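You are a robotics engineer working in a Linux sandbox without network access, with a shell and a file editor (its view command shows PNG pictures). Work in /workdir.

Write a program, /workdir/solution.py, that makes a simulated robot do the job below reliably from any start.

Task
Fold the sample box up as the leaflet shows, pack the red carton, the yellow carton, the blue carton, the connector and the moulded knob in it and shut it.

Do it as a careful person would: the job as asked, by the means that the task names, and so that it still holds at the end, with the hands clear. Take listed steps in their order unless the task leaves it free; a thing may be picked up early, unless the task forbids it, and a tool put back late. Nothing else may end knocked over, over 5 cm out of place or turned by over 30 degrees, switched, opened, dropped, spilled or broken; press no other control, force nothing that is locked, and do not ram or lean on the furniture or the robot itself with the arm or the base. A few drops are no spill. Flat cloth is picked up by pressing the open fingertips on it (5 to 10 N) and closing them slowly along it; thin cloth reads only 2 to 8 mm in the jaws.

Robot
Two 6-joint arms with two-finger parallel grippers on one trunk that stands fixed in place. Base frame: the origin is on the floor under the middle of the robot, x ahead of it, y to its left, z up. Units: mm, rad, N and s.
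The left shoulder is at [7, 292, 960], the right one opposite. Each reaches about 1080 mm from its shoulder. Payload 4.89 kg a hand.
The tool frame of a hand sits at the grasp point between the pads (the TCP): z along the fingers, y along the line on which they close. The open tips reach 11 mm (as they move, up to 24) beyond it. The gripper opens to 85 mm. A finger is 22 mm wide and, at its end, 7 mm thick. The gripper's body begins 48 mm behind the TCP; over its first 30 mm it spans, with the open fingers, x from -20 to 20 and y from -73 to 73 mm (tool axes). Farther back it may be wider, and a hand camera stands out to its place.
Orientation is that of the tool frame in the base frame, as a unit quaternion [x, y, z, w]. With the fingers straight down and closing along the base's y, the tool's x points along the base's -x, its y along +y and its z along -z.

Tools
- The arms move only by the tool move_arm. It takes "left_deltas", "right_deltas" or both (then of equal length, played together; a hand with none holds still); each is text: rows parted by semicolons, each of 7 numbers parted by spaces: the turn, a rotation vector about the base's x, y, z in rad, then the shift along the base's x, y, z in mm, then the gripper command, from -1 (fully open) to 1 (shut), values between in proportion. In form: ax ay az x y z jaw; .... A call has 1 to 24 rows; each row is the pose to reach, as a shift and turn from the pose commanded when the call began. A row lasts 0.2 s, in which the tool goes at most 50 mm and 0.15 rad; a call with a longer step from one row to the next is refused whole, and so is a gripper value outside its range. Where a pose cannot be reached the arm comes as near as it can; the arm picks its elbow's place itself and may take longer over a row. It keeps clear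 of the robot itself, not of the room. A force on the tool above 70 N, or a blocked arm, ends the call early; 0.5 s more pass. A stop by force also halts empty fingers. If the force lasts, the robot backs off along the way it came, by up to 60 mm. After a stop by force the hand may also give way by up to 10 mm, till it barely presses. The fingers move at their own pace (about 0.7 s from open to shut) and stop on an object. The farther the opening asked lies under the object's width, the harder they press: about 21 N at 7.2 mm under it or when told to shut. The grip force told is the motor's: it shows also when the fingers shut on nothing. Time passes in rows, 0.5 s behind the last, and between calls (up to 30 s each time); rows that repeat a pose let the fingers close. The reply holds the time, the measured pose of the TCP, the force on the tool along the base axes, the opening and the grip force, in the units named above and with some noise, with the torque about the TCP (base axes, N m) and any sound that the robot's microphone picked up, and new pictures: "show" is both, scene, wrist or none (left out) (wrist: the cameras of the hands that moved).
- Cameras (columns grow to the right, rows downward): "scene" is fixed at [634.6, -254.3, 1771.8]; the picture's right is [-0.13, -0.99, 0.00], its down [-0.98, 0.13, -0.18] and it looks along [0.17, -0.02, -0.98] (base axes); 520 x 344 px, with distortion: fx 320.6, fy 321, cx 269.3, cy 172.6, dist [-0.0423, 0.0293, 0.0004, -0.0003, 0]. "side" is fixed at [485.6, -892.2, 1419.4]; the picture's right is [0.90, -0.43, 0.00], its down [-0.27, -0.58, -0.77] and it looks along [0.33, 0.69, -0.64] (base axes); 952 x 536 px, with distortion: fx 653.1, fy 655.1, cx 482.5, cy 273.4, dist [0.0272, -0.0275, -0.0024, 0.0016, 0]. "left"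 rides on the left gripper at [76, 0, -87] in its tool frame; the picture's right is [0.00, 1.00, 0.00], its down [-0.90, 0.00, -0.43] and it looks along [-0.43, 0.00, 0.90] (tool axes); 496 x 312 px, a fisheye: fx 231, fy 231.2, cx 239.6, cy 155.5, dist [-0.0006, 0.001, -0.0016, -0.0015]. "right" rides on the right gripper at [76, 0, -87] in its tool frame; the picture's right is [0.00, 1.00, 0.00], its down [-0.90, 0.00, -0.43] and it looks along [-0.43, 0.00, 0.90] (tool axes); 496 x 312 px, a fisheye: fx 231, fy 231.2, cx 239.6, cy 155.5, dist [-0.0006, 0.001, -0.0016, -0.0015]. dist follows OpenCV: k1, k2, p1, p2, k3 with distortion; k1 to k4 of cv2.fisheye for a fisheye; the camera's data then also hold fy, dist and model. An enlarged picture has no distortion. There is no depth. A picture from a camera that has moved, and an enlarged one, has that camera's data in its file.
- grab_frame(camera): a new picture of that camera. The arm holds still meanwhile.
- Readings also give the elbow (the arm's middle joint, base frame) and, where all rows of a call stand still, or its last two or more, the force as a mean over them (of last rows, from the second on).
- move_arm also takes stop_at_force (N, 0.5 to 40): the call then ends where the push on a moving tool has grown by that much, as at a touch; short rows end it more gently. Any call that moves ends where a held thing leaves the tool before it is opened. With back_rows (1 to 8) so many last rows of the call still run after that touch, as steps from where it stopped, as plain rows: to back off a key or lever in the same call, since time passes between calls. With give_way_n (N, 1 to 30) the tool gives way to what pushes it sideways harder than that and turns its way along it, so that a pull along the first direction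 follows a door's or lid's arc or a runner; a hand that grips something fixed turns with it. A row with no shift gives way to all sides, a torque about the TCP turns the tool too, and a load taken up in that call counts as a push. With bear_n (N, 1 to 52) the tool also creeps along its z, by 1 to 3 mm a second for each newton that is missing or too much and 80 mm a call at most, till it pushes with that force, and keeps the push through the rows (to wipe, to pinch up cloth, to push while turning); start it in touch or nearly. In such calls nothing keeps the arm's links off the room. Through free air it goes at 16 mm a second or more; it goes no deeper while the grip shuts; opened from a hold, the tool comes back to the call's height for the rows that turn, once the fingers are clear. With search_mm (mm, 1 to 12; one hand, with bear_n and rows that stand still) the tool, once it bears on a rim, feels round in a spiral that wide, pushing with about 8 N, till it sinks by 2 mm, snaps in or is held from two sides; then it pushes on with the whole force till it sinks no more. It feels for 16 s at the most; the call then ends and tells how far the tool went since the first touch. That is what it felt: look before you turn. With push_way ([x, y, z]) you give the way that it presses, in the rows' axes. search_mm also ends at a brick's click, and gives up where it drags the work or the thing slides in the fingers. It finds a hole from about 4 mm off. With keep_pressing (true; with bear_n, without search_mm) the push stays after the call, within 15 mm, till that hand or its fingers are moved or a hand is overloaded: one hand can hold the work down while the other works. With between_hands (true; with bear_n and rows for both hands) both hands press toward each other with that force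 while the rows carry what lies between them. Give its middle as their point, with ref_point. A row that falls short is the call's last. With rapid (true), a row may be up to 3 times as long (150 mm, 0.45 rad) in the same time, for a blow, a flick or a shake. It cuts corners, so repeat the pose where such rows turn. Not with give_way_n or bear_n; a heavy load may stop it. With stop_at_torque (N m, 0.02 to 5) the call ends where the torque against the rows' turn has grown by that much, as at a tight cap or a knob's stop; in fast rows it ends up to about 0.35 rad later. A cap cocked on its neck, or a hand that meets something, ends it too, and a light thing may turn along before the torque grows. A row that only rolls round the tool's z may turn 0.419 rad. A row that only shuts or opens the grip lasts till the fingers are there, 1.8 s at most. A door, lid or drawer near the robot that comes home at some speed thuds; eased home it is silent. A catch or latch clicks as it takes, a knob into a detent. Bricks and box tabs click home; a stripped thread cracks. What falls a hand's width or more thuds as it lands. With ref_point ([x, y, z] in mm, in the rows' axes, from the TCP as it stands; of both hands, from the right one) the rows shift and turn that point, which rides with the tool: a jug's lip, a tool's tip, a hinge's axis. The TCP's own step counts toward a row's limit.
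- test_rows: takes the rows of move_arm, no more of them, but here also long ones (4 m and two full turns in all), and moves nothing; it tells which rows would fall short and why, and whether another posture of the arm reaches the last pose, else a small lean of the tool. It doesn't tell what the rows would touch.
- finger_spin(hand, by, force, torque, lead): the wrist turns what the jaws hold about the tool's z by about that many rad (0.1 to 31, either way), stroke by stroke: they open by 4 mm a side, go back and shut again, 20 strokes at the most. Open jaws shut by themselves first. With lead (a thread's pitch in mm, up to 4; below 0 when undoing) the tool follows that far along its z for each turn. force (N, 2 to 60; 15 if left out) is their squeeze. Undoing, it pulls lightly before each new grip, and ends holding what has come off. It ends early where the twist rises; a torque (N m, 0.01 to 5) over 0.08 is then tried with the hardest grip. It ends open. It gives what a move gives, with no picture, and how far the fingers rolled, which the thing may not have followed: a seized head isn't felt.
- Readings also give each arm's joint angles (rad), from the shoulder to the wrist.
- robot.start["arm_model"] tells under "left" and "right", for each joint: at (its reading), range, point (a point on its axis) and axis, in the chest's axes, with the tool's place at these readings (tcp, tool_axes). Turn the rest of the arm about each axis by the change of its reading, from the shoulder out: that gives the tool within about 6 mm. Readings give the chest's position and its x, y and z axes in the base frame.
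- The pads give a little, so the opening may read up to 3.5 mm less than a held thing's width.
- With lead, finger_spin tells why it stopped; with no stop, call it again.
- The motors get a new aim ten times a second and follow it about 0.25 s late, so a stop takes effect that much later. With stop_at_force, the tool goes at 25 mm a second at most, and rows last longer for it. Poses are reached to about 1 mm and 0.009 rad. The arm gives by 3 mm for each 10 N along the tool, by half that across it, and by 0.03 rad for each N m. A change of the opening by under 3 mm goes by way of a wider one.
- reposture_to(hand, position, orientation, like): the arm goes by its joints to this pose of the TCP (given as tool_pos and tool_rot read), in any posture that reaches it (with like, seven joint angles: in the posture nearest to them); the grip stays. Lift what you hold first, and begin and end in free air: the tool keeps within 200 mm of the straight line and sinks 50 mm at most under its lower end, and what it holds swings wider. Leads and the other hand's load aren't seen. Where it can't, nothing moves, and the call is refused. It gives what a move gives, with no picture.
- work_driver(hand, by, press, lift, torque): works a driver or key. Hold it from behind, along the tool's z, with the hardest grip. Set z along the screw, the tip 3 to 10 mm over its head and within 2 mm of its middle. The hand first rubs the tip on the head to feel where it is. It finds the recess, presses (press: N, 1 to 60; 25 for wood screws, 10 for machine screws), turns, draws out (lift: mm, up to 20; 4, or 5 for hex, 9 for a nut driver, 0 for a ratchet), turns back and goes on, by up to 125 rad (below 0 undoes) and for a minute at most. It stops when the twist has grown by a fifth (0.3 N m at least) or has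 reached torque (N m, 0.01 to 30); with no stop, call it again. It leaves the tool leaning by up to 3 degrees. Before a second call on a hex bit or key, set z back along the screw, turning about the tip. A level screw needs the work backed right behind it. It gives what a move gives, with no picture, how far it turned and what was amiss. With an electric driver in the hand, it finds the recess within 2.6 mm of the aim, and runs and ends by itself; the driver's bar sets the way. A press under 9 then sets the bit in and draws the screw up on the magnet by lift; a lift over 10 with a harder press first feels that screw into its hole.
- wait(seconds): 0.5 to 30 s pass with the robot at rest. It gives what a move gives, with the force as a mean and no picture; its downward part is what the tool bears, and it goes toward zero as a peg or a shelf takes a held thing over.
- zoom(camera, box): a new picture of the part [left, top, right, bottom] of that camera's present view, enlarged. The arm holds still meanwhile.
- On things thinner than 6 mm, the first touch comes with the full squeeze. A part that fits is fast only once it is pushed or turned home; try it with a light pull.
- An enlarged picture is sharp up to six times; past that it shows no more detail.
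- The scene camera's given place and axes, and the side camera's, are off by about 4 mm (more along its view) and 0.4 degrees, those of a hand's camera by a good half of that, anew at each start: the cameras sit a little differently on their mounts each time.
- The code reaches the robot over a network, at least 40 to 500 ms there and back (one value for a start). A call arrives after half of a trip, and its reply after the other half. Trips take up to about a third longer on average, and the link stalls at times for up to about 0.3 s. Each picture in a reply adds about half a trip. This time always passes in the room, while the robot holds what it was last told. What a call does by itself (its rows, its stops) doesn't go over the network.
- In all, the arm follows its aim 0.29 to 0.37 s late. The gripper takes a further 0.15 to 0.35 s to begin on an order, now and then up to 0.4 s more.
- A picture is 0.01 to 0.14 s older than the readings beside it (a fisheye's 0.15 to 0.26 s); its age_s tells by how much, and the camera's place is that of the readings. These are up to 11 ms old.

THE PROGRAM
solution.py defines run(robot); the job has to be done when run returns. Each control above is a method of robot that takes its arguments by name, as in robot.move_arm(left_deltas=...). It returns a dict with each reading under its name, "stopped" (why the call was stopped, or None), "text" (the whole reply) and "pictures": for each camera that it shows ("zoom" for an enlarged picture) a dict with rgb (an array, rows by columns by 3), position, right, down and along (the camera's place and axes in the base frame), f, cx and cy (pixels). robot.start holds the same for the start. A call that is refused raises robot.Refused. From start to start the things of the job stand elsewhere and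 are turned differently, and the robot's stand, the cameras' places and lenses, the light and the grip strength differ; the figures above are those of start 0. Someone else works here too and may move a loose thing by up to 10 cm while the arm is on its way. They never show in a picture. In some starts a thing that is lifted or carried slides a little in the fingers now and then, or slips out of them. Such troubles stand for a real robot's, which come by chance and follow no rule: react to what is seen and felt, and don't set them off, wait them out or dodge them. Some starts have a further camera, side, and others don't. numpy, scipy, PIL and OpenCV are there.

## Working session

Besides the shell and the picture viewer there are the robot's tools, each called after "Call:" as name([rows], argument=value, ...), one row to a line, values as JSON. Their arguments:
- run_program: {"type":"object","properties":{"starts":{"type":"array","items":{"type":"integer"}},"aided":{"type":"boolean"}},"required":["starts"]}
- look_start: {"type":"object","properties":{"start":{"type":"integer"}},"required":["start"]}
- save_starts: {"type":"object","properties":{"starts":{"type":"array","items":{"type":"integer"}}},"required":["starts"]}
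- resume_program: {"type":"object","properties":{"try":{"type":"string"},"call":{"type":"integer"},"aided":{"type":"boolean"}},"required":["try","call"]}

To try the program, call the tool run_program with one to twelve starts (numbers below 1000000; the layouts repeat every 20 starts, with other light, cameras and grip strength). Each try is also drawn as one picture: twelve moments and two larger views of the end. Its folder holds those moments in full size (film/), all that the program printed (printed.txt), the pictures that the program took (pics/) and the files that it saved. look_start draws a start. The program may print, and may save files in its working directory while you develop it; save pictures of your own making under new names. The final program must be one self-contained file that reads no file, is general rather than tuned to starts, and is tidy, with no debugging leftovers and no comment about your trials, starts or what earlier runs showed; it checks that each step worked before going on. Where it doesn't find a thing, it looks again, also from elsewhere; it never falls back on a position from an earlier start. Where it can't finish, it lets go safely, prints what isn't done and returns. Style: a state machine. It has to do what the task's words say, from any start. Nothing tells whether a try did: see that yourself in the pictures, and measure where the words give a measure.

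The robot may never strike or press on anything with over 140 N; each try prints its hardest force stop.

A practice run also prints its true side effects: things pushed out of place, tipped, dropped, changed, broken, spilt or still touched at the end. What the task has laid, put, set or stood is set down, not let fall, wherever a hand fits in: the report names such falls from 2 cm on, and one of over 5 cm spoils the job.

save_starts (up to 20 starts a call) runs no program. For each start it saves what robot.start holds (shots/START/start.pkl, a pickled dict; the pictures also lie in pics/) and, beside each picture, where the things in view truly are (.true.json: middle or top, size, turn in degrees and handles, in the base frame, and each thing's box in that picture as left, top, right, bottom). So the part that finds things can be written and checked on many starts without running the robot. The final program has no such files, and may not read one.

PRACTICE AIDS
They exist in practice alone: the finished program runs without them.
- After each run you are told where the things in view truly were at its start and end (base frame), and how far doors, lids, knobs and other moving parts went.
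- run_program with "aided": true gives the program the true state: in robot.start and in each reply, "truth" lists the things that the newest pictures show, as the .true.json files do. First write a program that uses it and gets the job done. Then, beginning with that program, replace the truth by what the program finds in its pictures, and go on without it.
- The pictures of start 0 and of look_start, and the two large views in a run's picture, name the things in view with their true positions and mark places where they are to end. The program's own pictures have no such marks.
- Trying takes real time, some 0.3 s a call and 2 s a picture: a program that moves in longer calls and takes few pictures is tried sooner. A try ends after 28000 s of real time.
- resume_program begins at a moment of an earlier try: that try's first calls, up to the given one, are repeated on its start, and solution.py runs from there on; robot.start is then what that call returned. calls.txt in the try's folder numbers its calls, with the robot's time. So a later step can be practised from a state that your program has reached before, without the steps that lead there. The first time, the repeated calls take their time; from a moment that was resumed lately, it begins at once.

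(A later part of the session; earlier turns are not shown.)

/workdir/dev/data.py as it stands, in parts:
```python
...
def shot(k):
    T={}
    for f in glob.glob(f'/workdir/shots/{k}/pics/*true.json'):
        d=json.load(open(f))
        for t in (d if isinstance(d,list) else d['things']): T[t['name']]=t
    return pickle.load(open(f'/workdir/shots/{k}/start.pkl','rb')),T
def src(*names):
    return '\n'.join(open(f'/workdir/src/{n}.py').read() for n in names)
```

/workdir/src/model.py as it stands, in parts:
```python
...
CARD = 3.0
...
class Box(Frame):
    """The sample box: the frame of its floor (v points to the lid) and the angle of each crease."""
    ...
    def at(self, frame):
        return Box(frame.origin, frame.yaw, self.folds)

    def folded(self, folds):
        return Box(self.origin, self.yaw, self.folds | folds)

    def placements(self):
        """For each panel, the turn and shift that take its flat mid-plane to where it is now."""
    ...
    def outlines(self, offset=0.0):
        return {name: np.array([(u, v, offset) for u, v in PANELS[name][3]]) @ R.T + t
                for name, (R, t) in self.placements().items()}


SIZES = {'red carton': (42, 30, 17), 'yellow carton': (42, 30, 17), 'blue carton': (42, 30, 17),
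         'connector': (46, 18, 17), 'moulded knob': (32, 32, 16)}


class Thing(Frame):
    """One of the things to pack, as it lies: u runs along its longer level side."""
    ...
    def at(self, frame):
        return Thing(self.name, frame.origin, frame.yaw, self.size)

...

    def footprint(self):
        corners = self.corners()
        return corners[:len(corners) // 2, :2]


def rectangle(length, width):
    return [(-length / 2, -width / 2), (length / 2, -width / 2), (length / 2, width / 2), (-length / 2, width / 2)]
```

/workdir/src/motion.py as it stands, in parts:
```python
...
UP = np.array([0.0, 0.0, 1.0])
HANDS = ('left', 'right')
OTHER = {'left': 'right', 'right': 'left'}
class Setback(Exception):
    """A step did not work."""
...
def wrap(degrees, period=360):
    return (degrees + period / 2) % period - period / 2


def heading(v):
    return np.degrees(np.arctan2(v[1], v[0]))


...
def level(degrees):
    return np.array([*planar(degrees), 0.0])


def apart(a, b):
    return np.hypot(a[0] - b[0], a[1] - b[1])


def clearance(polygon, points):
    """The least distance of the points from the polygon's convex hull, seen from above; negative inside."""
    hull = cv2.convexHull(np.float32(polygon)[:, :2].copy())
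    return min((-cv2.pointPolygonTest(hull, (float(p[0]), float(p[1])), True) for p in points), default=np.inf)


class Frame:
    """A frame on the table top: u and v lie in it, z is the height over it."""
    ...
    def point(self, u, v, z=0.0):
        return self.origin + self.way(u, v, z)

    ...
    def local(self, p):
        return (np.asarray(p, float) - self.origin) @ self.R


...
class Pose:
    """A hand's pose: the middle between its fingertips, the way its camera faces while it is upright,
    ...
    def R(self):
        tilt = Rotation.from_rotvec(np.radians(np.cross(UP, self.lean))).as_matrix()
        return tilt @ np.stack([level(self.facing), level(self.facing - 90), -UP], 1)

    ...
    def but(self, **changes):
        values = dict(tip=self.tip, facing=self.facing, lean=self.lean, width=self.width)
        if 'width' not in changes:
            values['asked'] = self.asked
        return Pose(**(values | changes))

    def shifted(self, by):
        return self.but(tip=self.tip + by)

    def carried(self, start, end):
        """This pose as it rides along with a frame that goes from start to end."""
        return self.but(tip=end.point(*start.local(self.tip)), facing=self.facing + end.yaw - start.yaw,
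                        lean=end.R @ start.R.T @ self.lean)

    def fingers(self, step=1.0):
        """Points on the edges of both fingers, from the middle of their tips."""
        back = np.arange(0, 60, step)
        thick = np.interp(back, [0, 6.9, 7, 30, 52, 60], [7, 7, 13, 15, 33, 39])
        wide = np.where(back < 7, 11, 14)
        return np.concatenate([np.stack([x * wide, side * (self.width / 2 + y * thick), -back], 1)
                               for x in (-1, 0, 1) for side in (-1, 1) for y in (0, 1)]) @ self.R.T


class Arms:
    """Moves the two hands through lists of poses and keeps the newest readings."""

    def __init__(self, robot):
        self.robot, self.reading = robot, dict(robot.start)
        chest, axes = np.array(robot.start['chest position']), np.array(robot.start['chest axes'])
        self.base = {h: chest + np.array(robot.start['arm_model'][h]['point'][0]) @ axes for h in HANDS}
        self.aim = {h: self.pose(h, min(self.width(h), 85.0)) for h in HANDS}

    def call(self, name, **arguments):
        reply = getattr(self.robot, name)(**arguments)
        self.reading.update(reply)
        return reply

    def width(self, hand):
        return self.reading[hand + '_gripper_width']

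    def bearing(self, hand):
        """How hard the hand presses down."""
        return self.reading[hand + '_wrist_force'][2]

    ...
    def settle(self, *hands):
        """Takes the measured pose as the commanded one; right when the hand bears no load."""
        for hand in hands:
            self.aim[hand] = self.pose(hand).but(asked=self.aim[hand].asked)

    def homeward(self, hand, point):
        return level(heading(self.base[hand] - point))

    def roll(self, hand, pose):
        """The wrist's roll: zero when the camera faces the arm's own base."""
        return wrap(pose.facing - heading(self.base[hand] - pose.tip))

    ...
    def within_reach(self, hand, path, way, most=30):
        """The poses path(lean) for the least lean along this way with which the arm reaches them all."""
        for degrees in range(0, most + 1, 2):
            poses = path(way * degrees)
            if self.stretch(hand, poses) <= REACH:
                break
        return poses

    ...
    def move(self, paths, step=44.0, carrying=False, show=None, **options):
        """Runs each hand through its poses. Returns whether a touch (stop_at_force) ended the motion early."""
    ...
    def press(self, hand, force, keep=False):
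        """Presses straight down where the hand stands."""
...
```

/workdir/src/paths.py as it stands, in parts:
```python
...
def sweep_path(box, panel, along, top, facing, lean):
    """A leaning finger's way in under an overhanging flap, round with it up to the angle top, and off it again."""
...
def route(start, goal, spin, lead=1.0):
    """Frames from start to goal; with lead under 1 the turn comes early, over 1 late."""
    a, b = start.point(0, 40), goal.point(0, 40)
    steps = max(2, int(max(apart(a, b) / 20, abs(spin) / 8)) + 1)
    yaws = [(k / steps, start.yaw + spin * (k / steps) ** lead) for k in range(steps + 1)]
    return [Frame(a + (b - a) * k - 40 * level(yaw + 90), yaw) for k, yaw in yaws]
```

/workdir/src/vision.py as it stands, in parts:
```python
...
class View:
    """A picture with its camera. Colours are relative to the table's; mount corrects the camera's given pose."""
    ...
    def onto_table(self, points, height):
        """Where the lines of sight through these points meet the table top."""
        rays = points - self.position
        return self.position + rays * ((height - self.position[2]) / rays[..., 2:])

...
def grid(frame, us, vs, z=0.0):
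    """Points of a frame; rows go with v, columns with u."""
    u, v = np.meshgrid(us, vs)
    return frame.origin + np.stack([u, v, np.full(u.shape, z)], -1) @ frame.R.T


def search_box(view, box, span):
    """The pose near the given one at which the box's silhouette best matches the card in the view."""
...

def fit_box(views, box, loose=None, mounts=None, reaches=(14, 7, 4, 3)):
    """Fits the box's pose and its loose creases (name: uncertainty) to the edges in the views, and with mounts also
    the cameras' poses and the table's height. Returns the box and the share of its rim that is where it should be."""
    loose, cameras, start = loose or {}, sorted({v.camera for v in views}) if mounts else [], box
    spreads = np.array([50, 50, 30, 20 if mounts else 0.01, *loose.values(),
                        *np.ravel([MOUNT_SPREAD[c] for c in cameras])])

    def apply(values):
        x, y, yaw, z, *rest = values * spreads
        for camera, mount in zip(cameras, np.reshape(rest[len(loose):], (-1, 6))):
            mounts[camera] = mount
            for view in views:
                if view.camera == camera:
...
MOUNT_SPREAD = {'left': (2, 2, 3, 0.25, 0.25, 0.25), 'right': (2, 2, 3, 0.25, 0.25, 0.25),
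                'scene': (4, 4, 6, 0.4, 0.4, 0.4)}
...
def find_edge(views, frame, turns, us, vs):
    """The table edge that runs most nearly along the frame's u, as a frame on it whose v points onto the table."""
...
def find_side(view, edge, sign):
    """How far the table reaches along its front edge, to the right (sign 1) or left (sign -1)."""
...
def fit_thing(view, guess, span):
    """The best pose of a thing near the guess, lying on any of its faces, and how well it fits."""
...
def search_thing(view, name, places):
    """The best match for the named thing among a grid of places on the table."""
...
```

```bash
cd /workdir && cat dev/t_survey.py dev/data.py dev/dbg.py; python3 - <<'E'
import sys; sys.path.insert(0,'dev')
from data import *
import numpy as np
for k in range(20):
    st,tr=shot(k)
    out=[]
    for t in (tr if isinstance(tr,list) else tr.values()):
        pass
    if k==0: print(type(tr), str(tr)[:2500])
E
```

```text
import sys,time; sys.path.insert(0,'/workdir/dev')
from data import *
exec(src('motion','model','vision'))
np.set_printoptions(precision=1,suppress=True,linewidth=200)
for k in map(int,sys.argv[1:]):
    s,T=shot(k); b=T['sample box']; t0=time.time(); p=s['pictures']['scene']
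    mid=p['position']+p['along']*(740-p['position'][2])/p['along'][2]
    pts=grid(Frame(mid,0),*[np.arange(-300,301,15.)]*2).reshape(-1,3)
    v=View('scene',p,np.zeros(6),pts)
    sc,B=search_box(v,Box(mid,0),400); t1=time.time()
    B2,q=fit_box([v],B,reaches=(5,3,3)); t2=time.time()
    st,E=find_edge([v],Frame(B2.origin,heading(B2.origin)-90),np.arange(-50,51,1.5),np.arange(-300,301,8.),np.arange(-330,-40,3.)); t3=time.time()
    l,r=find_side(v,E,-1),find_side(v,E,1)
    places=grid(E,np.arange(l+10,r-10,4.),np.arange(8,520,4.))
    v=View('scene',p,np.zeros(6),places[::4,::4].reshape(-1,3))
    out=[]
    for n in SIZES:
        c,t=search_thing(v,n,places)
        out.append('%s %.2f %s %s'%(n[:3],c,'-' if t is None else '%.0f/%.0f'%(np.linalg.norm(t.origin[:2]-T[n]['centre'][:2]),wrap(t.yaw-T[n]['yaw'],180)*(not t.round)),'' if t is None or t.size==SIZES[n] else t.size))
    print(k,'%.2f'%sc,B2.origin[:2]-b['centre'][:2],'%.1f q%.2f'%(B2.yaw-b['yaw'],q),'| edge %.2f'%st,E.origin[:2],'%.1f'%E.yaw,l,r,r-l,'|',*out,'t',np.diff([t0,t1,t2,t3,time.time()]))
import json,glob,pickle,numpy as np
def shot(k):
    T={}
    for f in glob.glob(f'/workdir/shots/{k}/pics/*true.json'):
        d=json.load(open(f))
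        for t in (d if isinstance(d,list) else d['things']): T[t['name']]=t
    return pickle.load(open(f'/workdir/shots/{k}/start.pkl','rb')),T
def src(*names):
    return '\n'.join(open(f'/workdir/src/{n}.py').read() for n in names)

# ---- development only
np.set_printoptions(precision=1,suppress=True,linewidth=200)
LOG=open('log.txt','w')
def log(*a):
    print(*a,file=LOG); LOG.flush()
TRUTH={}; COUNT=[0]
def note(r):
    for t in r.get('truth') or []: TRUTH[t['name']]=t
_call=Arms.call
def _logged(s,name,**k):
    r=_call(s,name,**k); COUNT[0]+=1; note(r)
    if 't' in r:
        hs=[h for h in HANDS if h+'_deltas' in k] or HANDS
        extra=[l for l in r['text'].split('\n') if not l.startswith(('t:','left_','right_','chest','left joints','right joints','stopped in'))]
        log(COUNT[0],name[:4],'t',r['t'],*[f"{h[0]} p{s.pose(h).tip} F{s.force(h)} w{s.width(h)} q6 {np.degrees(r[h+'_joint angles'][6]):.0f}" for h in hs],(r['stopped'] or '')[:150],*extra)
    return r
Arms.call=_logged
def true_box():
    t=TRUTH['sample box']; return Frame([*t['centre'][:2],740],t['yaw'])
SHORT={'left side':'Ls','right side':'Rs','left front ear':'LF','right front ear':'RF','left back ear':'LB','right back ear':'RB','front wall':'fw','wall top':'wt','inner wall':'iw','back wall':'bw','lid':'lid','lid flap':'tk','left lid wing':'Lw','right lid wing':'Rw'}
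def angles():
    return ' '.join('%s%.0f'%(v,TRUTH['sample box '+k]['now']) for k,v in SHORT.items() if abs(TRUTH.get('sample box '+k,{}).get('now',0))>2)
def status(A,tag):
    t=TRUTH['sample box']
    log('##',COUNT[0],'t%.0f'%A.reading['t'],tag,'|',angles(),'| box',t['centre'],t['yaw'],t['tilt'],*[f"{h[0]}F{true_box().R.T@A.force(h)}" for h in HANDS],(A.reading['stopped'] or '')[:130])
def dproject(cam,P):
    d=np.asarray(P,float)-np.array(cam['position'])
    return np.array([cam['f']*(d@cam['right'])/(d@cam['along'])+cam['cx'],cam['f']*(d@cam['down'])/(d@cam['along'])+cam['cy']])
CAMS={}
def snap(A,P,size,cam='side'):
    if not CAMS: CAMS.update(A.robot.start['pictures'])
    if cam not in CAMS:
        try: CAMS[cam]=A.call('grab_frame',camera=cam)['pictures'][cam]
        except Exception: return
    c=CAMS[cam]; q=dproject(c,P); d=np.linalg.norm(np.array(c['position'])-P); hh=size/d*c['f']/2
    H,W=c['rgb'].shape[:2]; ww=hh*W/H
    A.call('zoom',camera=cam,box=[int(max(0,q[0]-ww)),int(max(0,q[1]-hh)),int(min(W,q[0]+ww)),int(min(H,q[1]+hh))])
def beta():
    B=true_box(); t=TRUTH.get('sample box lid')
    if not t: return 0
    q=B.local(t['pivot']); return np.degrees(np.arctan2(q[2]-1.5,q[1]-64))
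<class 'dict'> {'sample box': {'name': 'sample box', 'centre': [735.0, -280.0, 741.0], 'size': [173.0, 128.0, 3.0], 'yaw': -48.0, 'tilt': 0, 'foot_top_z': [740.0, 743.0], 'box': [67, 133, 134, 212]}, 'red carton': {'name': 'red carton', 'centre': [841.0, -471.0, 748.0], 'size': [42.0, 30.0, 17.0], 'yaw': -70.0, 'tilt': 0, 'foot_top_z': [740.0, 757.0], 'box': [50, 197, 66, 214]}, 'sample box inside': {'name': 'sample box inside', 'top': [736.0, -279.0, 743.0], 'size': [146.0, 91.0], 'yaw': -48.0}, 'yellow carton': {'name': 'yellow carton', 'centre': [671.0, -488.0, 748.0], 'size': [42.0, 30.0, 17.0], 'yaw': -176.0, 'tilt': 0, 'foot_top_z': [740.0, 757.0], 'box': [28, 145, 42, 162]}, 'blue carton': {'name': 'blue carton', 'centre': [935.0, -546.0, 748.0], 'size': [42.0, 30.0, 17.0], 'yaw': 10.0, 'tilt': 0, 'foot_top_z': [740.0, 757.0], 'box': [47, 217, 62, 234]}, 'connector': {'name': 'connector', 'centre': [775.0, 39.0, 748.0], 'size': [46.0, 18.0, 17.0], 'yaw': 12.0, 'tilt': 0, 'foot_top_z': [740.0, 757.0], 'box': [219, 185, 233, 207]}, 'moulded knob': {'name': 'moulded knob', 'centre': [749.0, -26.0, 748.0], 'size': [32.0, 32.0, 16.0], 'yaw': -133.0, 'tilt': 0, 'foot_top_z': [740.0, 756.0], 'box': [187, 177, 204, 194]}, 'sample box inner wall': {'name': 'sample box inner wall', 'centre': [637.0, -369.0, 741.0], 'handles': [[628.0, -377.0, 741.0]], 'moves': 'turns', 'axis': [-0.67, 0.74, 0.0], 'pivot': [652.0, -355.0, 741.0], 'now': 0.0, 'shut_open': [90.0, 0.0], 'box': [47, 110, 79, 165]}, 'sample box wall top': {'name': 'sample box wall top', 'centre': [654.0, -353.0, 741.0], 'moves': 'turns', 'axis': [-0.67, 0.74, 0.0], 'pivot': [657.0, -351.0, 741.0], 'now': -0.0, 'shut_open': [90.0, 0.0], 'box': [55, 121, 80, 167]}, 'sample box front wall': {'name': 'sample box front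 wall', 'centre': [672.0, -337.0, 741.0], 'moves': 'turns', 'axis': [-0.67, 0.74, 0.0], 'pivot': [687.0, -323.0, 741.0], 'now': -0.0, 'shut_open': [90.0, 0.0], 'box': [57, 121, 93, 179]}, 'sample box left front ear': {'name': 'sample box left front ear', 'centre': [599.0, -259.0, 741.0], 'handles': [[590.0, -278.0, 741.0]], 'moves': 'turns', 'axis': [-0.67, 0.74, 0.0], 'pivot': [618.0, -241.0, 741.0], 'now': -0.0, 'shut_open': [90.0, 0.0], 'box': [78, 109, 102, 135]}, 'sample box right front ear': {'name': 'sample box right front ear', 'centre': [743.0, -418.0, 741.0], 'handles': [[725.0, -428.0, 741.0]], 'moves': 'turns', 'axis': [-0.67, 0.74, 0.0], 'pivot': [762.0, -401.0, 741.0], 'now': -0.0, 'shut_op
```

View /workdir/start0/pics/000_scene.png

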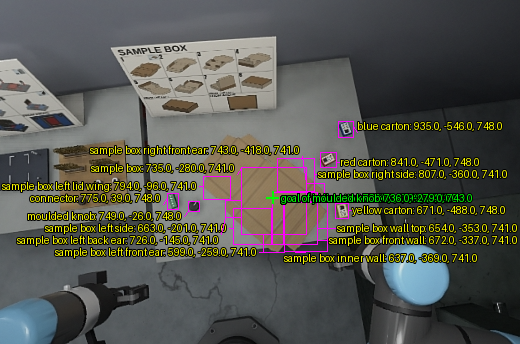

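```bash
cd /workdir && cat > dev/layouts.py <<'E'
import sys; sys.path.insert(0,'/workdir/dev')
from data import *
exec(src('motion','model','vision'))
from PIL import Image, ImageDraw
W=Image.new('RGB',(5*400,4*330),'white')
for k in range(20):
    s,T=shot(k); b=T['sample box']; p=s['pictures']['scene']
    B=Box([*b['centre'][:2],740],b['yaw'])
    mid=p['position']+p['along']*(740-p['position'][2])/p['along'][2]
    v=View('scene',p,np.zeros(6),grid(Frame(mid,0),*[np.arange(-300,301,15.)]*2).reshape(-1,3))
    st,E=find_edge([v],Frame(B.origin,heading(B.origin)-90),np.arange(-50,51,1.5),np.arange(-300,301,8.),np.arange(-330,-40,3.))
    l,r=find_side(v,E,-1),find_side(v,E,1)
    im=Image.new('RGB',(400,330),'white'); d=ImageDraw.Draw(im)
    c=E.point((l+r)/2,0) if k!=5 else E.point(r-354,0)
    F=Frame(c,E.yaw)
    P=lambda q:(200+F.local([q[0],q[1],0])[0]*0.45,300-F.local([q[0],q[1],0])[1]*0.45)
    d.polygon([P(F.point(*x)) for x in ((-354,0),(354,0),(354,600),(-354,600))],outline='black')
    for o in B.outlines().values(): d.polygon([P(q) for q in o],fill=(200,160,110),outline='brown')
    for n,col in zip(SIZES,('red','gold','blue','green','black')):
        t=T[n]; th=Thing(n,[*t['centre'][:2],740],t['yaw']); d.polygon([P(q) for q in th.footprint()],fill=col)
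    for y in (-300,-200,-100,0):
        if k!=2:
            x=P([c[0],y]); d.line([x,(x[0],x[1]+8)],fill='black'); d.text((x[0]-10,x[1]+10),str(y),fill='black')
    d.text((45,35),'%d edge %.0f,%.0f yaw %.0f'%(k,c[0],c[1],E.yaw),fill='black')
    W.paste(im,(k%5*400,k//5*330))
    print(k,b['centre'],b['yaw'],'chest',np.round(s['chest position']),'side' in s['pictures'],[ (n,T[n]['centre'][:2]) for n in T if not n.startswith('sample') and n not in SIZES][:8])
W.save('pics/layouts.png')
E
python3 dev/layouts.py
```

```text
0 [735.0, -280.0, 741.0] -48.0 chest [  0.   0. 960.] True []
1 [752.0, -161.0, 741.0] -74.0 chest [ -0.  -0. 960.] True []
2 [653.0, 363.0, 741.0] -25.0 chest [  0.   0. 960.] True [('black thumb nut', [352.0, 796.0])]
3 [717.0, -214.0, 741.0] -106.0 chest [  0.   0. 960.] True [('black thumb nut', [812.0, 314.0])]
4 [773.0, -259.0, 741.0] -107.0 chest [  0.   0. 960.] True [('black thumb nut', [812.0, 276.0]), ('spacer sleeve', [863.0, 218.0])]
5 [744.0, -167.0, 741.0] -65.0 chest [ -0.  -0. 960.] True []
6 [764.0, -194.0, 741.0] -113.0 chest [  0.  -0. 960.] True []
7 [756.0, -293.0, 741.0] -61.0 chest [  0.  -0. 960.] True [('black thumb nut', [812.0, 314.0])]
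8 [744.0, -184.0, 741.0] -94.0 chest [ -0.   0. 960.] True []
9 [809.0, -279.0, 741.0] -86.0 chest [  0.   0. 960.] True []
10 [816.0, -285.0, 741.0] -72.0 chest [  0.  -0. 960.] True []
11 [746.0, -198.0, 741.0] -105.0 chest [ -0.   0. 960.] True [('black thumb nut', [812.0, 375.0]), ('spacer sleeve', [863.0, 318.0]), ('short brush strip', [920.0, 290.0])]
12 [787.0, -258.0, 741.0] -101.0 chest [  0.  -0. 960.] True [('black thumb nut', [812.0, 264.0]), ('spacer sleeve', [863.0, 214.0])]
13 [741.0, -268.0, 741.0] -83.0 chest [  0.  -0. 960.] True [('black thumb nut', [812.0, 314.0])]
14 [822.0, -231.0, 741.0] -36.0 chest [ -0.  -0. 960.] True []
15 [799.0, -242.0, 741.0] -119.0 chest [ -0.   0. 960.] True []
16 [775.0, -209.0, 741.0] -97.0 chest [ -0.   0. 960.] True []
17 [779.0, -195.0, 741.0] -98.0 chest [  0.  -0. 960.] True []
18 [761.0, -170.0, 741.0] -80.0 chest [ -0.  -0. 960.] True []
19 [759.0, -222.0, 741.0] -117.0 chest [ -0.   0. 960.] True [('black thumb nut', [812.0, 264.0])]
```

View /workdir/pics/layouts.png

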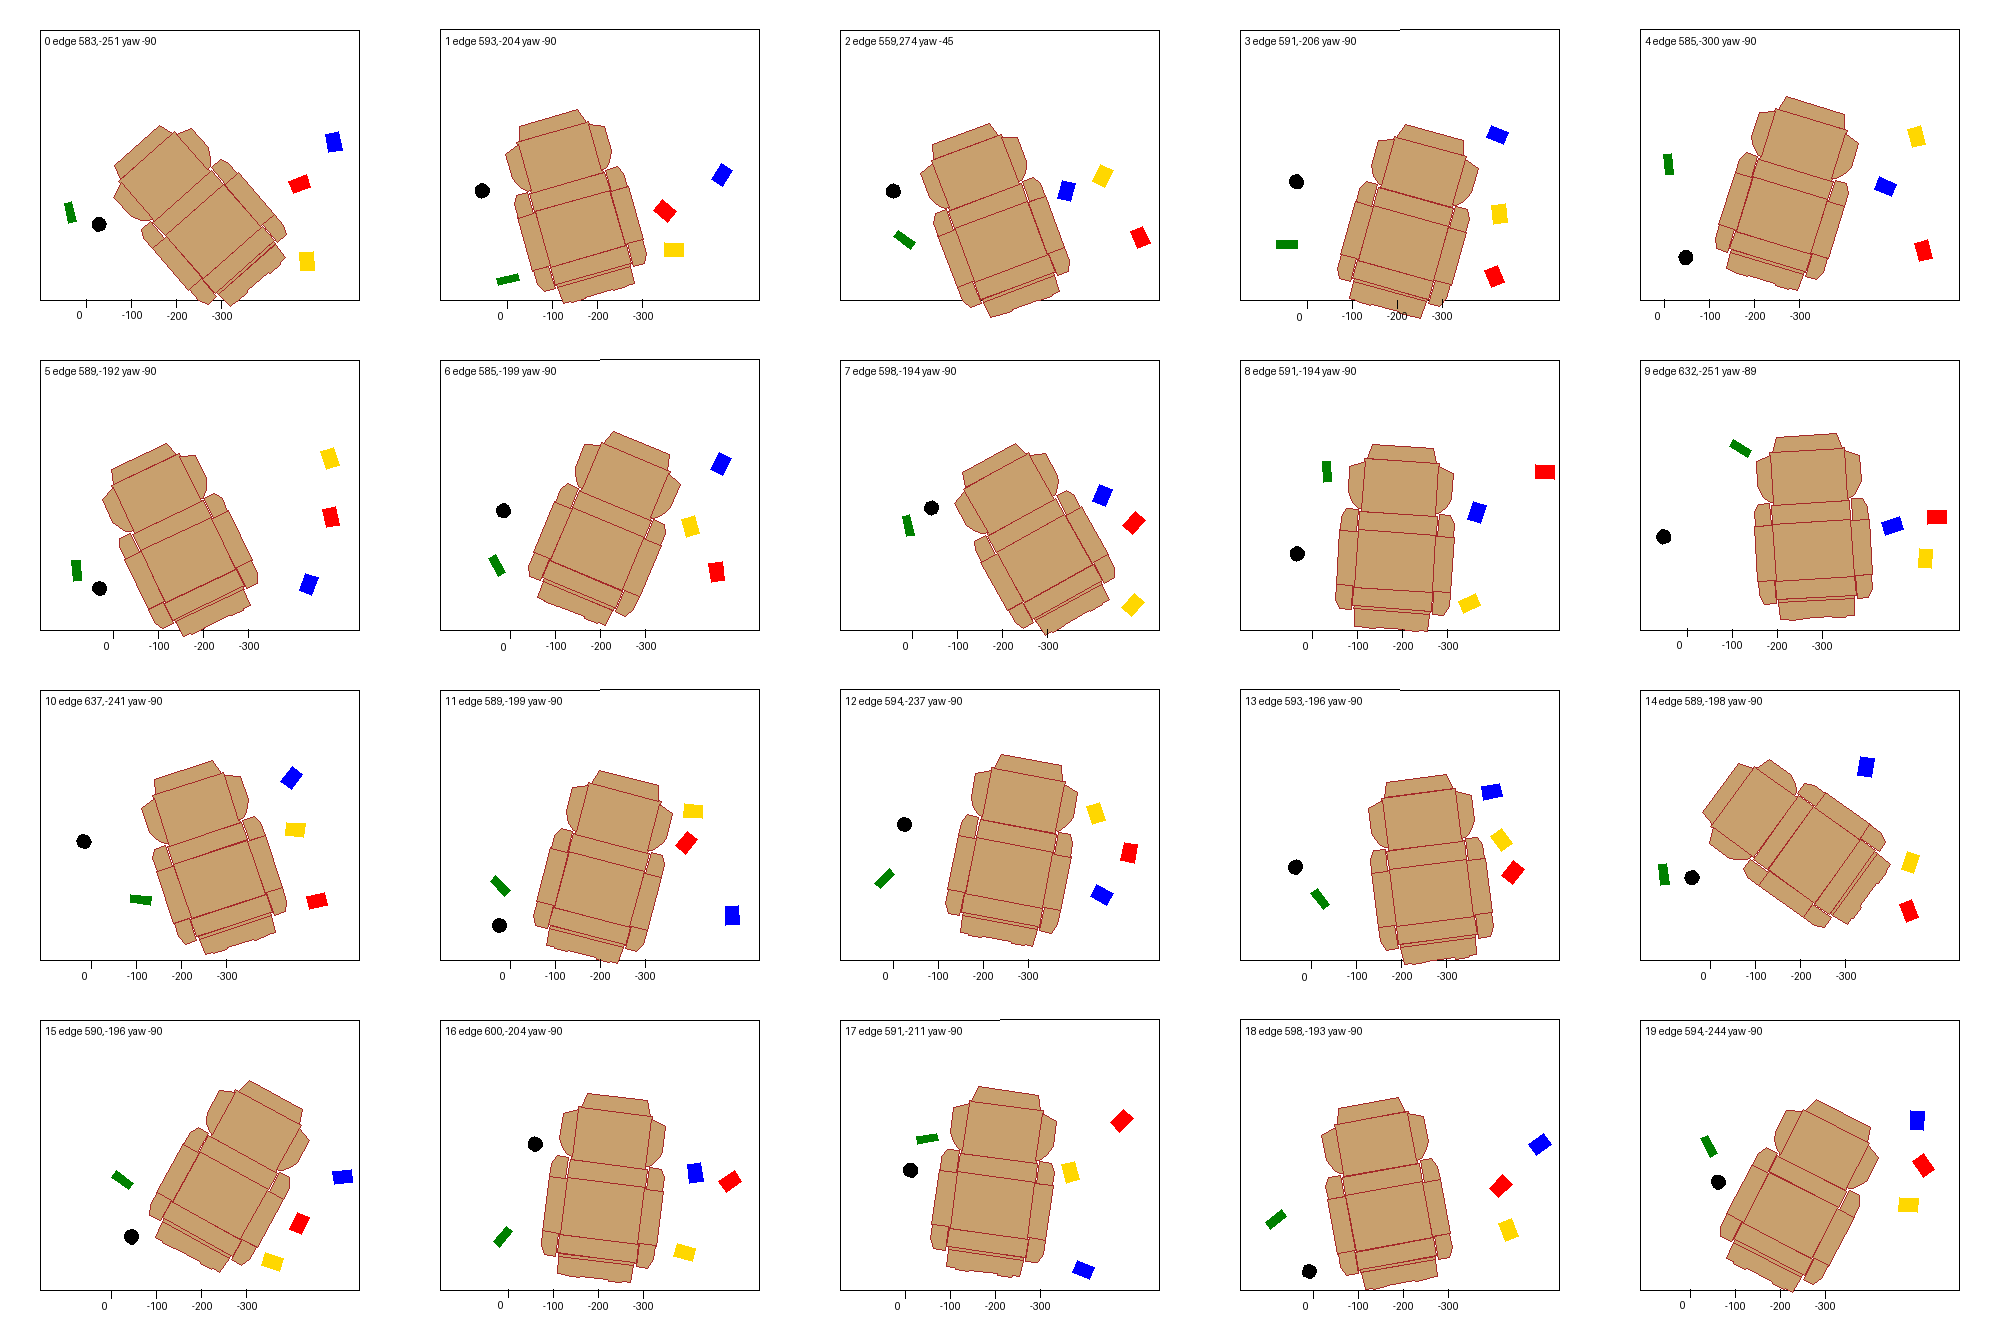

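```bash
cd /workdir && python3 - <<'E'
import re
p='src/motion.py'; s=open(p).read()
s=s.replace('''                               for x in (-1, 0, 1) for side in (-1, 1) for y in (0, 1)]) @ self.R.T

''','''                               for x in (-1, 0, 1) for side in (-1, 1) for y in (0, 1)]) @ self.R.T

    def gap(self, points):
        """The least distance from the points to the fingers, knuckles, body and camera."""
        half, local = self.width / 2, (points - self.tip) @ self.R
        local[:, 1] = np.abs(local[:, 1])
        blocks = np.array([[(-11, half, -7), (11, half + 7, 0)], [(-14, half, -32), (14, half + 14, -7)],
                           [(-14, 0, -46), (14, half + 22, -32)], [(-20, 0, -110), (20, 73, -58)],
                           [(-14, 0, -58), (14, half + 33, -46)], [(-55, 0, -200), (100, 38, -105)]])
        outside = np.maximum(blocks[:, 0] - local[:, None], local[:, None] - blocks[:, 1])
        return np.linalg.norm(np.maximum(outside, 0), axis=2).min()

''')
s=s.replace('''    def carried(self, start, end):''','''    def raised(self, height):
        return self.but(tip=[*self.tip[:2], max(self.tip[2], height)])

    def carried(self, start, end):''')
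open(p,'w').write(s)
p='src/vision.py'; s=open(p).read()
s=s.replace('''def fit_box(views, box, loose=None, mounts=None, reaches=(14, 7, 4, 3)):
    """Fits the box's pose and its loose creases (name: uncertainty) to the edges in the views, and with mounts also
    the cameras' poses and the table's height. Returns the box and the share of its rim that is where it should be."""''','''def fit_box(views, box, loose=None, mounts=None, height=0.01, reaches=(14, 7, 4, 3)):
    """Fits the box's pose and its loose creases (name: uncertainty) to the edges in the views, and with mounts also
    the cameras' poses. Returns the box and the share of its rim that is where it should be."""''')
s=s.replace("[50, 50, 30, 20 if mounts else 0.01, *loose","[50, 50, 30, height, *loose")
open(p,'w').write(s)
p='src/model.py'; s=open(p).read()
s=s.replace('''    def footprint(self):
        corners = self.corners()
        return corners[:len(corners) // 2, :2]
''','''    def footprint(self):
        return self.corners()[:16 if self.round else 4]

    def rim(self):
        top = self.footprint() + UP * self.size[2]
        return np.concatenate([top + (np.roll(top, 1, 0) - top) * k / 6 for k in range(6)])
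''')
s=s.replace('''                for name, (R, t) in self.placements().items()}

''','''                for name, (R, t) in self.placements().items()}

    def corners(self):
        return np.concatenate(list(self.outlines().values()))

''')
open(p,'w').write(s)
E
cat > src/job.py <<'E'

# ---------------------------------------------------------------- the job

USUAL_HEIGHT = 750.0
# How far the middle of the floor lies from the table's front edge while these parts are folded.
FOR_SIDES, FOR_FRONT, FOR_LID = 13.0, 92.0, 165.0
EARS = [('ear', s, end) for s in (1, -1) for end in (-1, 1)]
# Where each thing goes in the box: u, v and the turn of its length.
SLOTS = {'red carton': (48, 20, 0), 'yellow carton': (0, 20, 0), 'blue carton': (-48, 20, 0),
         'connector': (28, -23, 0), 'moulded knob': (-40, -22, 90)}
INSIDE = [(-77, -49), (77, -49), (77, 56), (-77, 56)]


class Job:
    """Each state looks, checks how far its step has got, does the next piece of it and names the next state."""

    def __init__(self, robot):
        self.arms, self.scene = Arms(robot), robot.start['pictures']['scene']
        self.mounts = {camera: np.zeros(6) for camera in MOUNT_SPREAD}
        ahead = self.scene['along'] * (USUAL_HEIGHT - self.scene['position'][2]) / self.scene['along'][2]
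        self.box = Box(self.scene['position'] + ahead, 0)
        self.edge = Frame(self.box.origin - 200 * level(heading(self.box.origin)), heading(self.box.origin) - 90)
        self.ends = (-300, 300)
        self.near, self.far = HANDS
        self.things, self.unsure, self.locked = {}, [], False

    # ------------------------------------------------------------ getting about

    @property
    def table(self):
        return self.box.origin[2]

    @property
    def outward(self):
        return self.edge.yaw - 90

    @property
    def headroom(self):
        return max(self.table + 110, self.box.corners()[:, 2].max() + 45)

    def side(self, hand):
        """The side of the box, along its u, on which this hand works."""
        return int(np.sign((self.arms.base[hand] - self.arms.base[OTHER[hand]]) @ self.box.way(1, 0)))

    def hand_at(self, s):
        return next(hand for hand in HANDS if self.side(hand) == s)

    def lift(self, *hands):
        self.arms.move({h: [self.arms.aim[h].raised(self.headroom)] for h in hands})
        self.arms.settle(*hands)

    def go(self, goals, look=False):
        """Brings each hand over the work and down to its pose. With look, returns what their cameras see there."""
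        top = self.headroom
        self.arms.move({h: [self.arms.aim[h].raised(top), pose.raised(top)] + [pose] * 3 for h, pose in goals.items()},
                       show='wrist' if look else None)
        self.arms.settle(*goals)
        return [self.view(h, self.arms.reading['pictures'][h]) for h in goals] if look else None

    def reaching(self, hand, pose):
        """The pose, leaning toward the shoulder if the arm needs it."""
        return self.arms.within_reach(hand, lambda lean: [pose.but(lean=pose.lean + lean)],
                                      self.arms.homeward(hand, pose.tip))[0]

    def aside(self, hand):
        """A pose that leaves the work free."""
        base, away = self.arms.base[hand], 1 if hand == 'left' else -1
        for swing in range(0, 90, 3):
            way = level(heading(self.box.origin - base) + away * swing)
            tip = [*(base + 560 * way)[:2], self.table + 280]
            if apart(tip, self.box.origin) > 500:
                break
        return Pose(tip, heading(-way), width=self.arms.aim[hand].width)

    def lookout(self, hand, target, spin=0):
        way = self.outward + (-70 if hand == 'left' else 70)
        tip = [*(target + 115 * level(way))[:2], max(self.table + 160, self.headroom)]
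        return self.reaching(hand, Pose(tip, way + spin))

    def let_go(self):
        """Sets down what a hand holds, opens it and draws both hands back."""
        arms = self.arms
        for hand in HANDS:
            arms.settle(hand)
            pose = arms.aim[hand]
            if pose.asked < pose.width - 2:
                if arms.width(hand) > 2 and arms.bearing(hand) < 5:
                    arms.move({hand: [pose.but(tip=[*pose.tip[:2], self.table + 2])]}, step=4, stop_at_force=6)
                arms.move({hand: [arms.aim[hand].but(width=pose.width + 12)] * 4})
            if pose.tip[2] < self.headroom:
                arms.move({hand: [arms.aim[hand].shifted(-60 * pose.R[:, 2])]}, step=20)
        self.lift(*HANDS)

    # ------------------------------------------------------------ looking

    def view(self, camera, picture=None):
        picture = picture or self.arms.call('grab_frame', camera=camera)['pictures'][camera]
        top = grid(self.edge, np.arange(self.ends[0] + 20, self.ends[1] - 20, 15.0), np.arange(15, 430, 15.0))
        return View(camera, picture, self.mounts[camera], top.reshape(-1, 3))

    def overview(self):
        self.go({h: self.aside(h) for h in HANDS})
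        return self.view('scene')

    def look(self):
        """Finds the box and the angles of its creases with both hand cameras."""
        for attempt in range(2):
            corners = self.box.corners()
            target = (corners.min(0) + corners.max(0)) / 2
            views = self.go({h: self.lookout(h, target) for h in HANDS}, look=True)
            box, share = read_box(views, self.box, self.unsure, self.locked)
            if share > 0.45:
                self.box, self.unsure = box, []
                return box
            self.box = search_box(self.overview(), self.box, 200)[1]
        raise Setback('the box is not to be seen')

    def approach(self, goals):
        """Goes to poses just off the box and makes sure that it is still there."""
        box, share = fit_box(self.go(goals, look=True), self.box, reaches=(6, 3))
        if share < 0.25 or apart(box.origin, self.box.origin) > 4:
            raise Setback('the box has moved')

    def expect(self, folds):
        """Notes the angles that a step should leave, to be checked at the next look."""
        self.box, self.unsure = self.box.folded(folds), self.unsure + list(folds)

    def find_things(self, view, names):
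        places = grid(self.edge, np.arange(self.ends[0] + 10, self.ends[1] - 10, 4.0), np.arange(8, 520, 4.0))
        for name in names:
            score, thing = search_thing(view, name, places)
            self.things.pop(name, None)
            if score > 0.1:
                self.things[name] = thing

    def look_at(self, hand, name):
        """Finds a thing with a hand's camera, near where it was or else anywhere on the table."""
        for attempt in range(2):
            if name in self.things:
                thing = self.things[name]
                way = self.arms.homeward(hand, thing.origin)
                over = Pose(thing.origin + 30 * way, heading(way), width=60).raised(self.headroom + 20)
                view, = self.go({hand: self.reaching(hand, over)}, look=True)
                steps = np.arange(-140, 141, 4.0)
                score, thing = search_thing(view, name, grid(Frame(thing.origin, 0), steps, steps))
                if score > 0.25:
                    self.things[name] = self.resting(view, thing)
                    return self.things[name]
            self.find_things(self.overview(), [name])
        raise Setback(f'the {name} is not to be seen')

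    def resting(self, view, thing):
        """The thing, fitted anew on what it lies on."""
        on_card = clearance(self.box.outlines()['floor'], [thing.origin]) < 0
        origin = [*thing.origin[:2], self.table + CARD * on_card]
        return fit_thing(view, thing.at(Frame(origin, thing.yaw)), 5)[1]

    # ------------------------------------------------------------ states: getting ready

    def find(self):
        """Finds the blank, the table's edges and the things in the scene camera's picture."""
        view = self.overview()
        score, box = search_box(view, self.box, 400)
        if score < 0.6:
            raise Setback('the blank is not to be seen')
        self.box = fit_box([view], box, height=40, reaches=(5, 3, 3))[0]
        self.near, self.far = sorted(HANDS, key=lambda h: apart(self.arms.base[h], self.box.origin))
        self.edge = Frame(self.box.origin, heading(self.box.origin) - 90)
        self.edge = find_edge([view], self.edge, np.arange(-50, 51, 1.5), np.arange(-300, 301, 8.0),
                              np.arange(-330, -40, 3.0))[1]

        self.go({self.near: self.reaching(self.near, Pose(self.box.point(0, 0, 40), self.outward))})
        self.arms.press(self.near, 8)
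        height = self.arms.pose(self.near).tip[2] - CARD
        self.lift(self.near)
        self.box, self.edge = (Box(view.onto_table(self.box.origin, height), self.box.yaw),
                               Frame(view.onto_table(self.edge.origin, height), self.edge.yaw))
        self.ends = (find_side(view, self.edge, -1), find_side(view, self.edge, 1))
        return 'calibrate'

    def calibrate(self):
        """Uses the flat blank to find how the cameras sit on their mounts, then finds the edge and the things."""
        middle = self.look().point(0, 40)
        views = [view for spin in (-75, 0, 75)
                 for view in self.go({h: self.lookout(h, middle, spin * self.side(h)) for h in HANDS}, look=True)]
        scene, mounts = self.overview(), dict(self.mounts)
        box, share = fit_box(views + [scene], self.box, mounts=mounts, reaches=(8, 5, 3, 3))
        if share < 0.6:
            raise Setback('the pictures of the blank do not agree')
        self.box, self.mounts = box, mounts
        self.edge = find_edge(views, self.edge, np.arange(-3, 3.1, 0.25), np.arange(-260, 261, 5.0),
                              np.arange(-25, 25, 1.0))[1]
        self.find_things(scene, SIZES)
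        return 'make_room'

    def plan_drag(self, along):
        """The best way for the blank to this place along the edge: its cost, its frames and the things in its way."""
        goal, outline = Frame(self.edge.point(along, FOR_SIDES), self.edge.yaw), Box((0, 0, 0), 0).corners()
        later = [Frame(goal.point(0, v), goal.yaw) for v in (40, FOR_FRONT - FOR_SIDES + 5)]
        stretch = apart(self.arms.base[self.far], later[-1].origin)
        plans = []
        for lead in (1.0, 0.4, 2.5):
            frames = route(self.box, goal, wrap(goal.yaw - self.box.yaw), lead)
            gaps = {name: clearance(outline, np.concatenate([f.local(thing.footprint()) for f in frames + later]))
                    for name, thing in self.things.items()}
            depth = [self.edge.local(f.origin + outline @ f.R.T)[:, 1].max() for f in frames]
            cost = (sum(np.interp(gap, [6, 7, 25], [120, 25, 0]) for gap in gaps.values())
                    + 0.02 * max(0, stretch - 865) ** 2 + 0.1 * apart(goal.origin, self.box.origin)
                    + 5 * max(0, max(depth) - max(420, depth[0])))
            plans.append((cost, frames, frames + later, [name for name, gap in gaps.items() if gap < 7]))
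        return min(plans, key=lambda plan: plan[0])

    def make_room(self):
        """Chooses the place at the table's edge, moves things out of the blank's way and drags it there."""
        alongs = np.arange(self.ends[0] + 150, self.ends[1] - 150, 10.0)
        _, frames, swept, blocking = min(map(self.plan_drag, alongs), key=lambda plan: plan[0])
        if blocking:
            self.put_aside(blocking[0], np.concatenate([self.box.at(frame).corners() for frame in swept]))
            return 'make_room'
        self.station = self.edge.local(frames[-1].origin)[0]
        self.drag(frames)
        return 'sides'

    def drag(self, frames):
        """Slides the box through the frames with both fingertips pressed on its floor."""
        hand, start = self.near, self.box
        grip = Pose(start.point(0, 20, CARD + 1), start.yaw - 90, width=50)
        if abs(self.arms.roll(hand, grip)) > 110:
            grip = grip.but(facing=grip.facing + 180)
        self.approach({hand: grip.shifted(UP * 55), self.far: self.lookout(self.far, start.point(0, 40) + 130 * level(
            self.outward - 70 * (1 if self.far == 'left' else -1)))})
        self.arms.move({hand: [grip.shifted(UP * 4)]})
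        path = [grip.carried(start, frame) for frame in frames]
        path[-1] = path[-1].shifted(0.04 * (path[-1].tip - grip.tip))
        self.arms.move({hand: [grip] * 3 + path + path[-1:]}, step=15, bear_n=12, push_way=[0, 0, -1])
        self.box = start.at(frames[-1])
        self.lift(hand)

    def in_place(self, distance, slack, turned=0):
        """Whether the box lies at this distance from the edge; if it does not, it is dragged there."""
        goal = Frame(self.edge.point(self.station, distance), self.edge.yaw + turned)
        across, along, _ = np.abs(goal.local(self.box.origin))
        spin = wrap(goal.yaw - self.box.yaw)
        if across < 30 and along + 1.5 * abs(spin) < slack + 1.5:
            return True
        self.drag(route(self.box, goal, spin))
        return False

    # ------------------------------------------------------------ states: folding

    def holder(self, hand, v):
        """A shut hand that leans to its own side and holds the box down."""
        s = self.side(hand)
        return self.reaching(hand, Pose(self.box.point(25 * s, v, 9), self.outward, self.box.way(25 * s, 0)))

    def sweep(self, hand, held_at, panel, along, top, seconds, lean=45):
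        """One hand holds the box down; the other lifts an overhanging flap, bends it over and keeps it there."""
        arms, hold = self.arms, self.holder(OTHER[hand], held_at)
        hover, arc, off = sweep_path(self.box, panel, along, top, self.outward + 90 * self.side(hand) * np.sign(
            self.box.way(0, 1) @ level(self.outward)) * -(panel == 'tuck'), lean)
        self.approach({OTHER[hand]: hold.shifted(UP * 45), hand: hover[0]})
        arms.move({OTHER[hand]: [hold] * 2})
        arms.press(OTHER[hand], 38, keep=True)
        arms.move({hand: arc})
        arms.call('wait', seconds=seconds)
        arms.move({hand: off + [off[-1].raised(self.table + 70)]})
        self.lift(*HANDS)

    def sides(self):
        box = self.look()
        flat = [s for s in (1, -1) if box.folds['side', s] < 62]
        if not flat:
            return 'ears'
        if self.in_place(FOR_SIDES, 6):
            self.expect({('side', flat[0]): 77})
            self.box = box
            try:
                self.sweep(self.hand_at(flat[0]), 32, ('side', flat[0]), -47, 147, 5)
            finally:
                self.box = box.folded({('side', flat[0]): 77})
        return 'sides'
E
echo
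```

```text
(no output)
```

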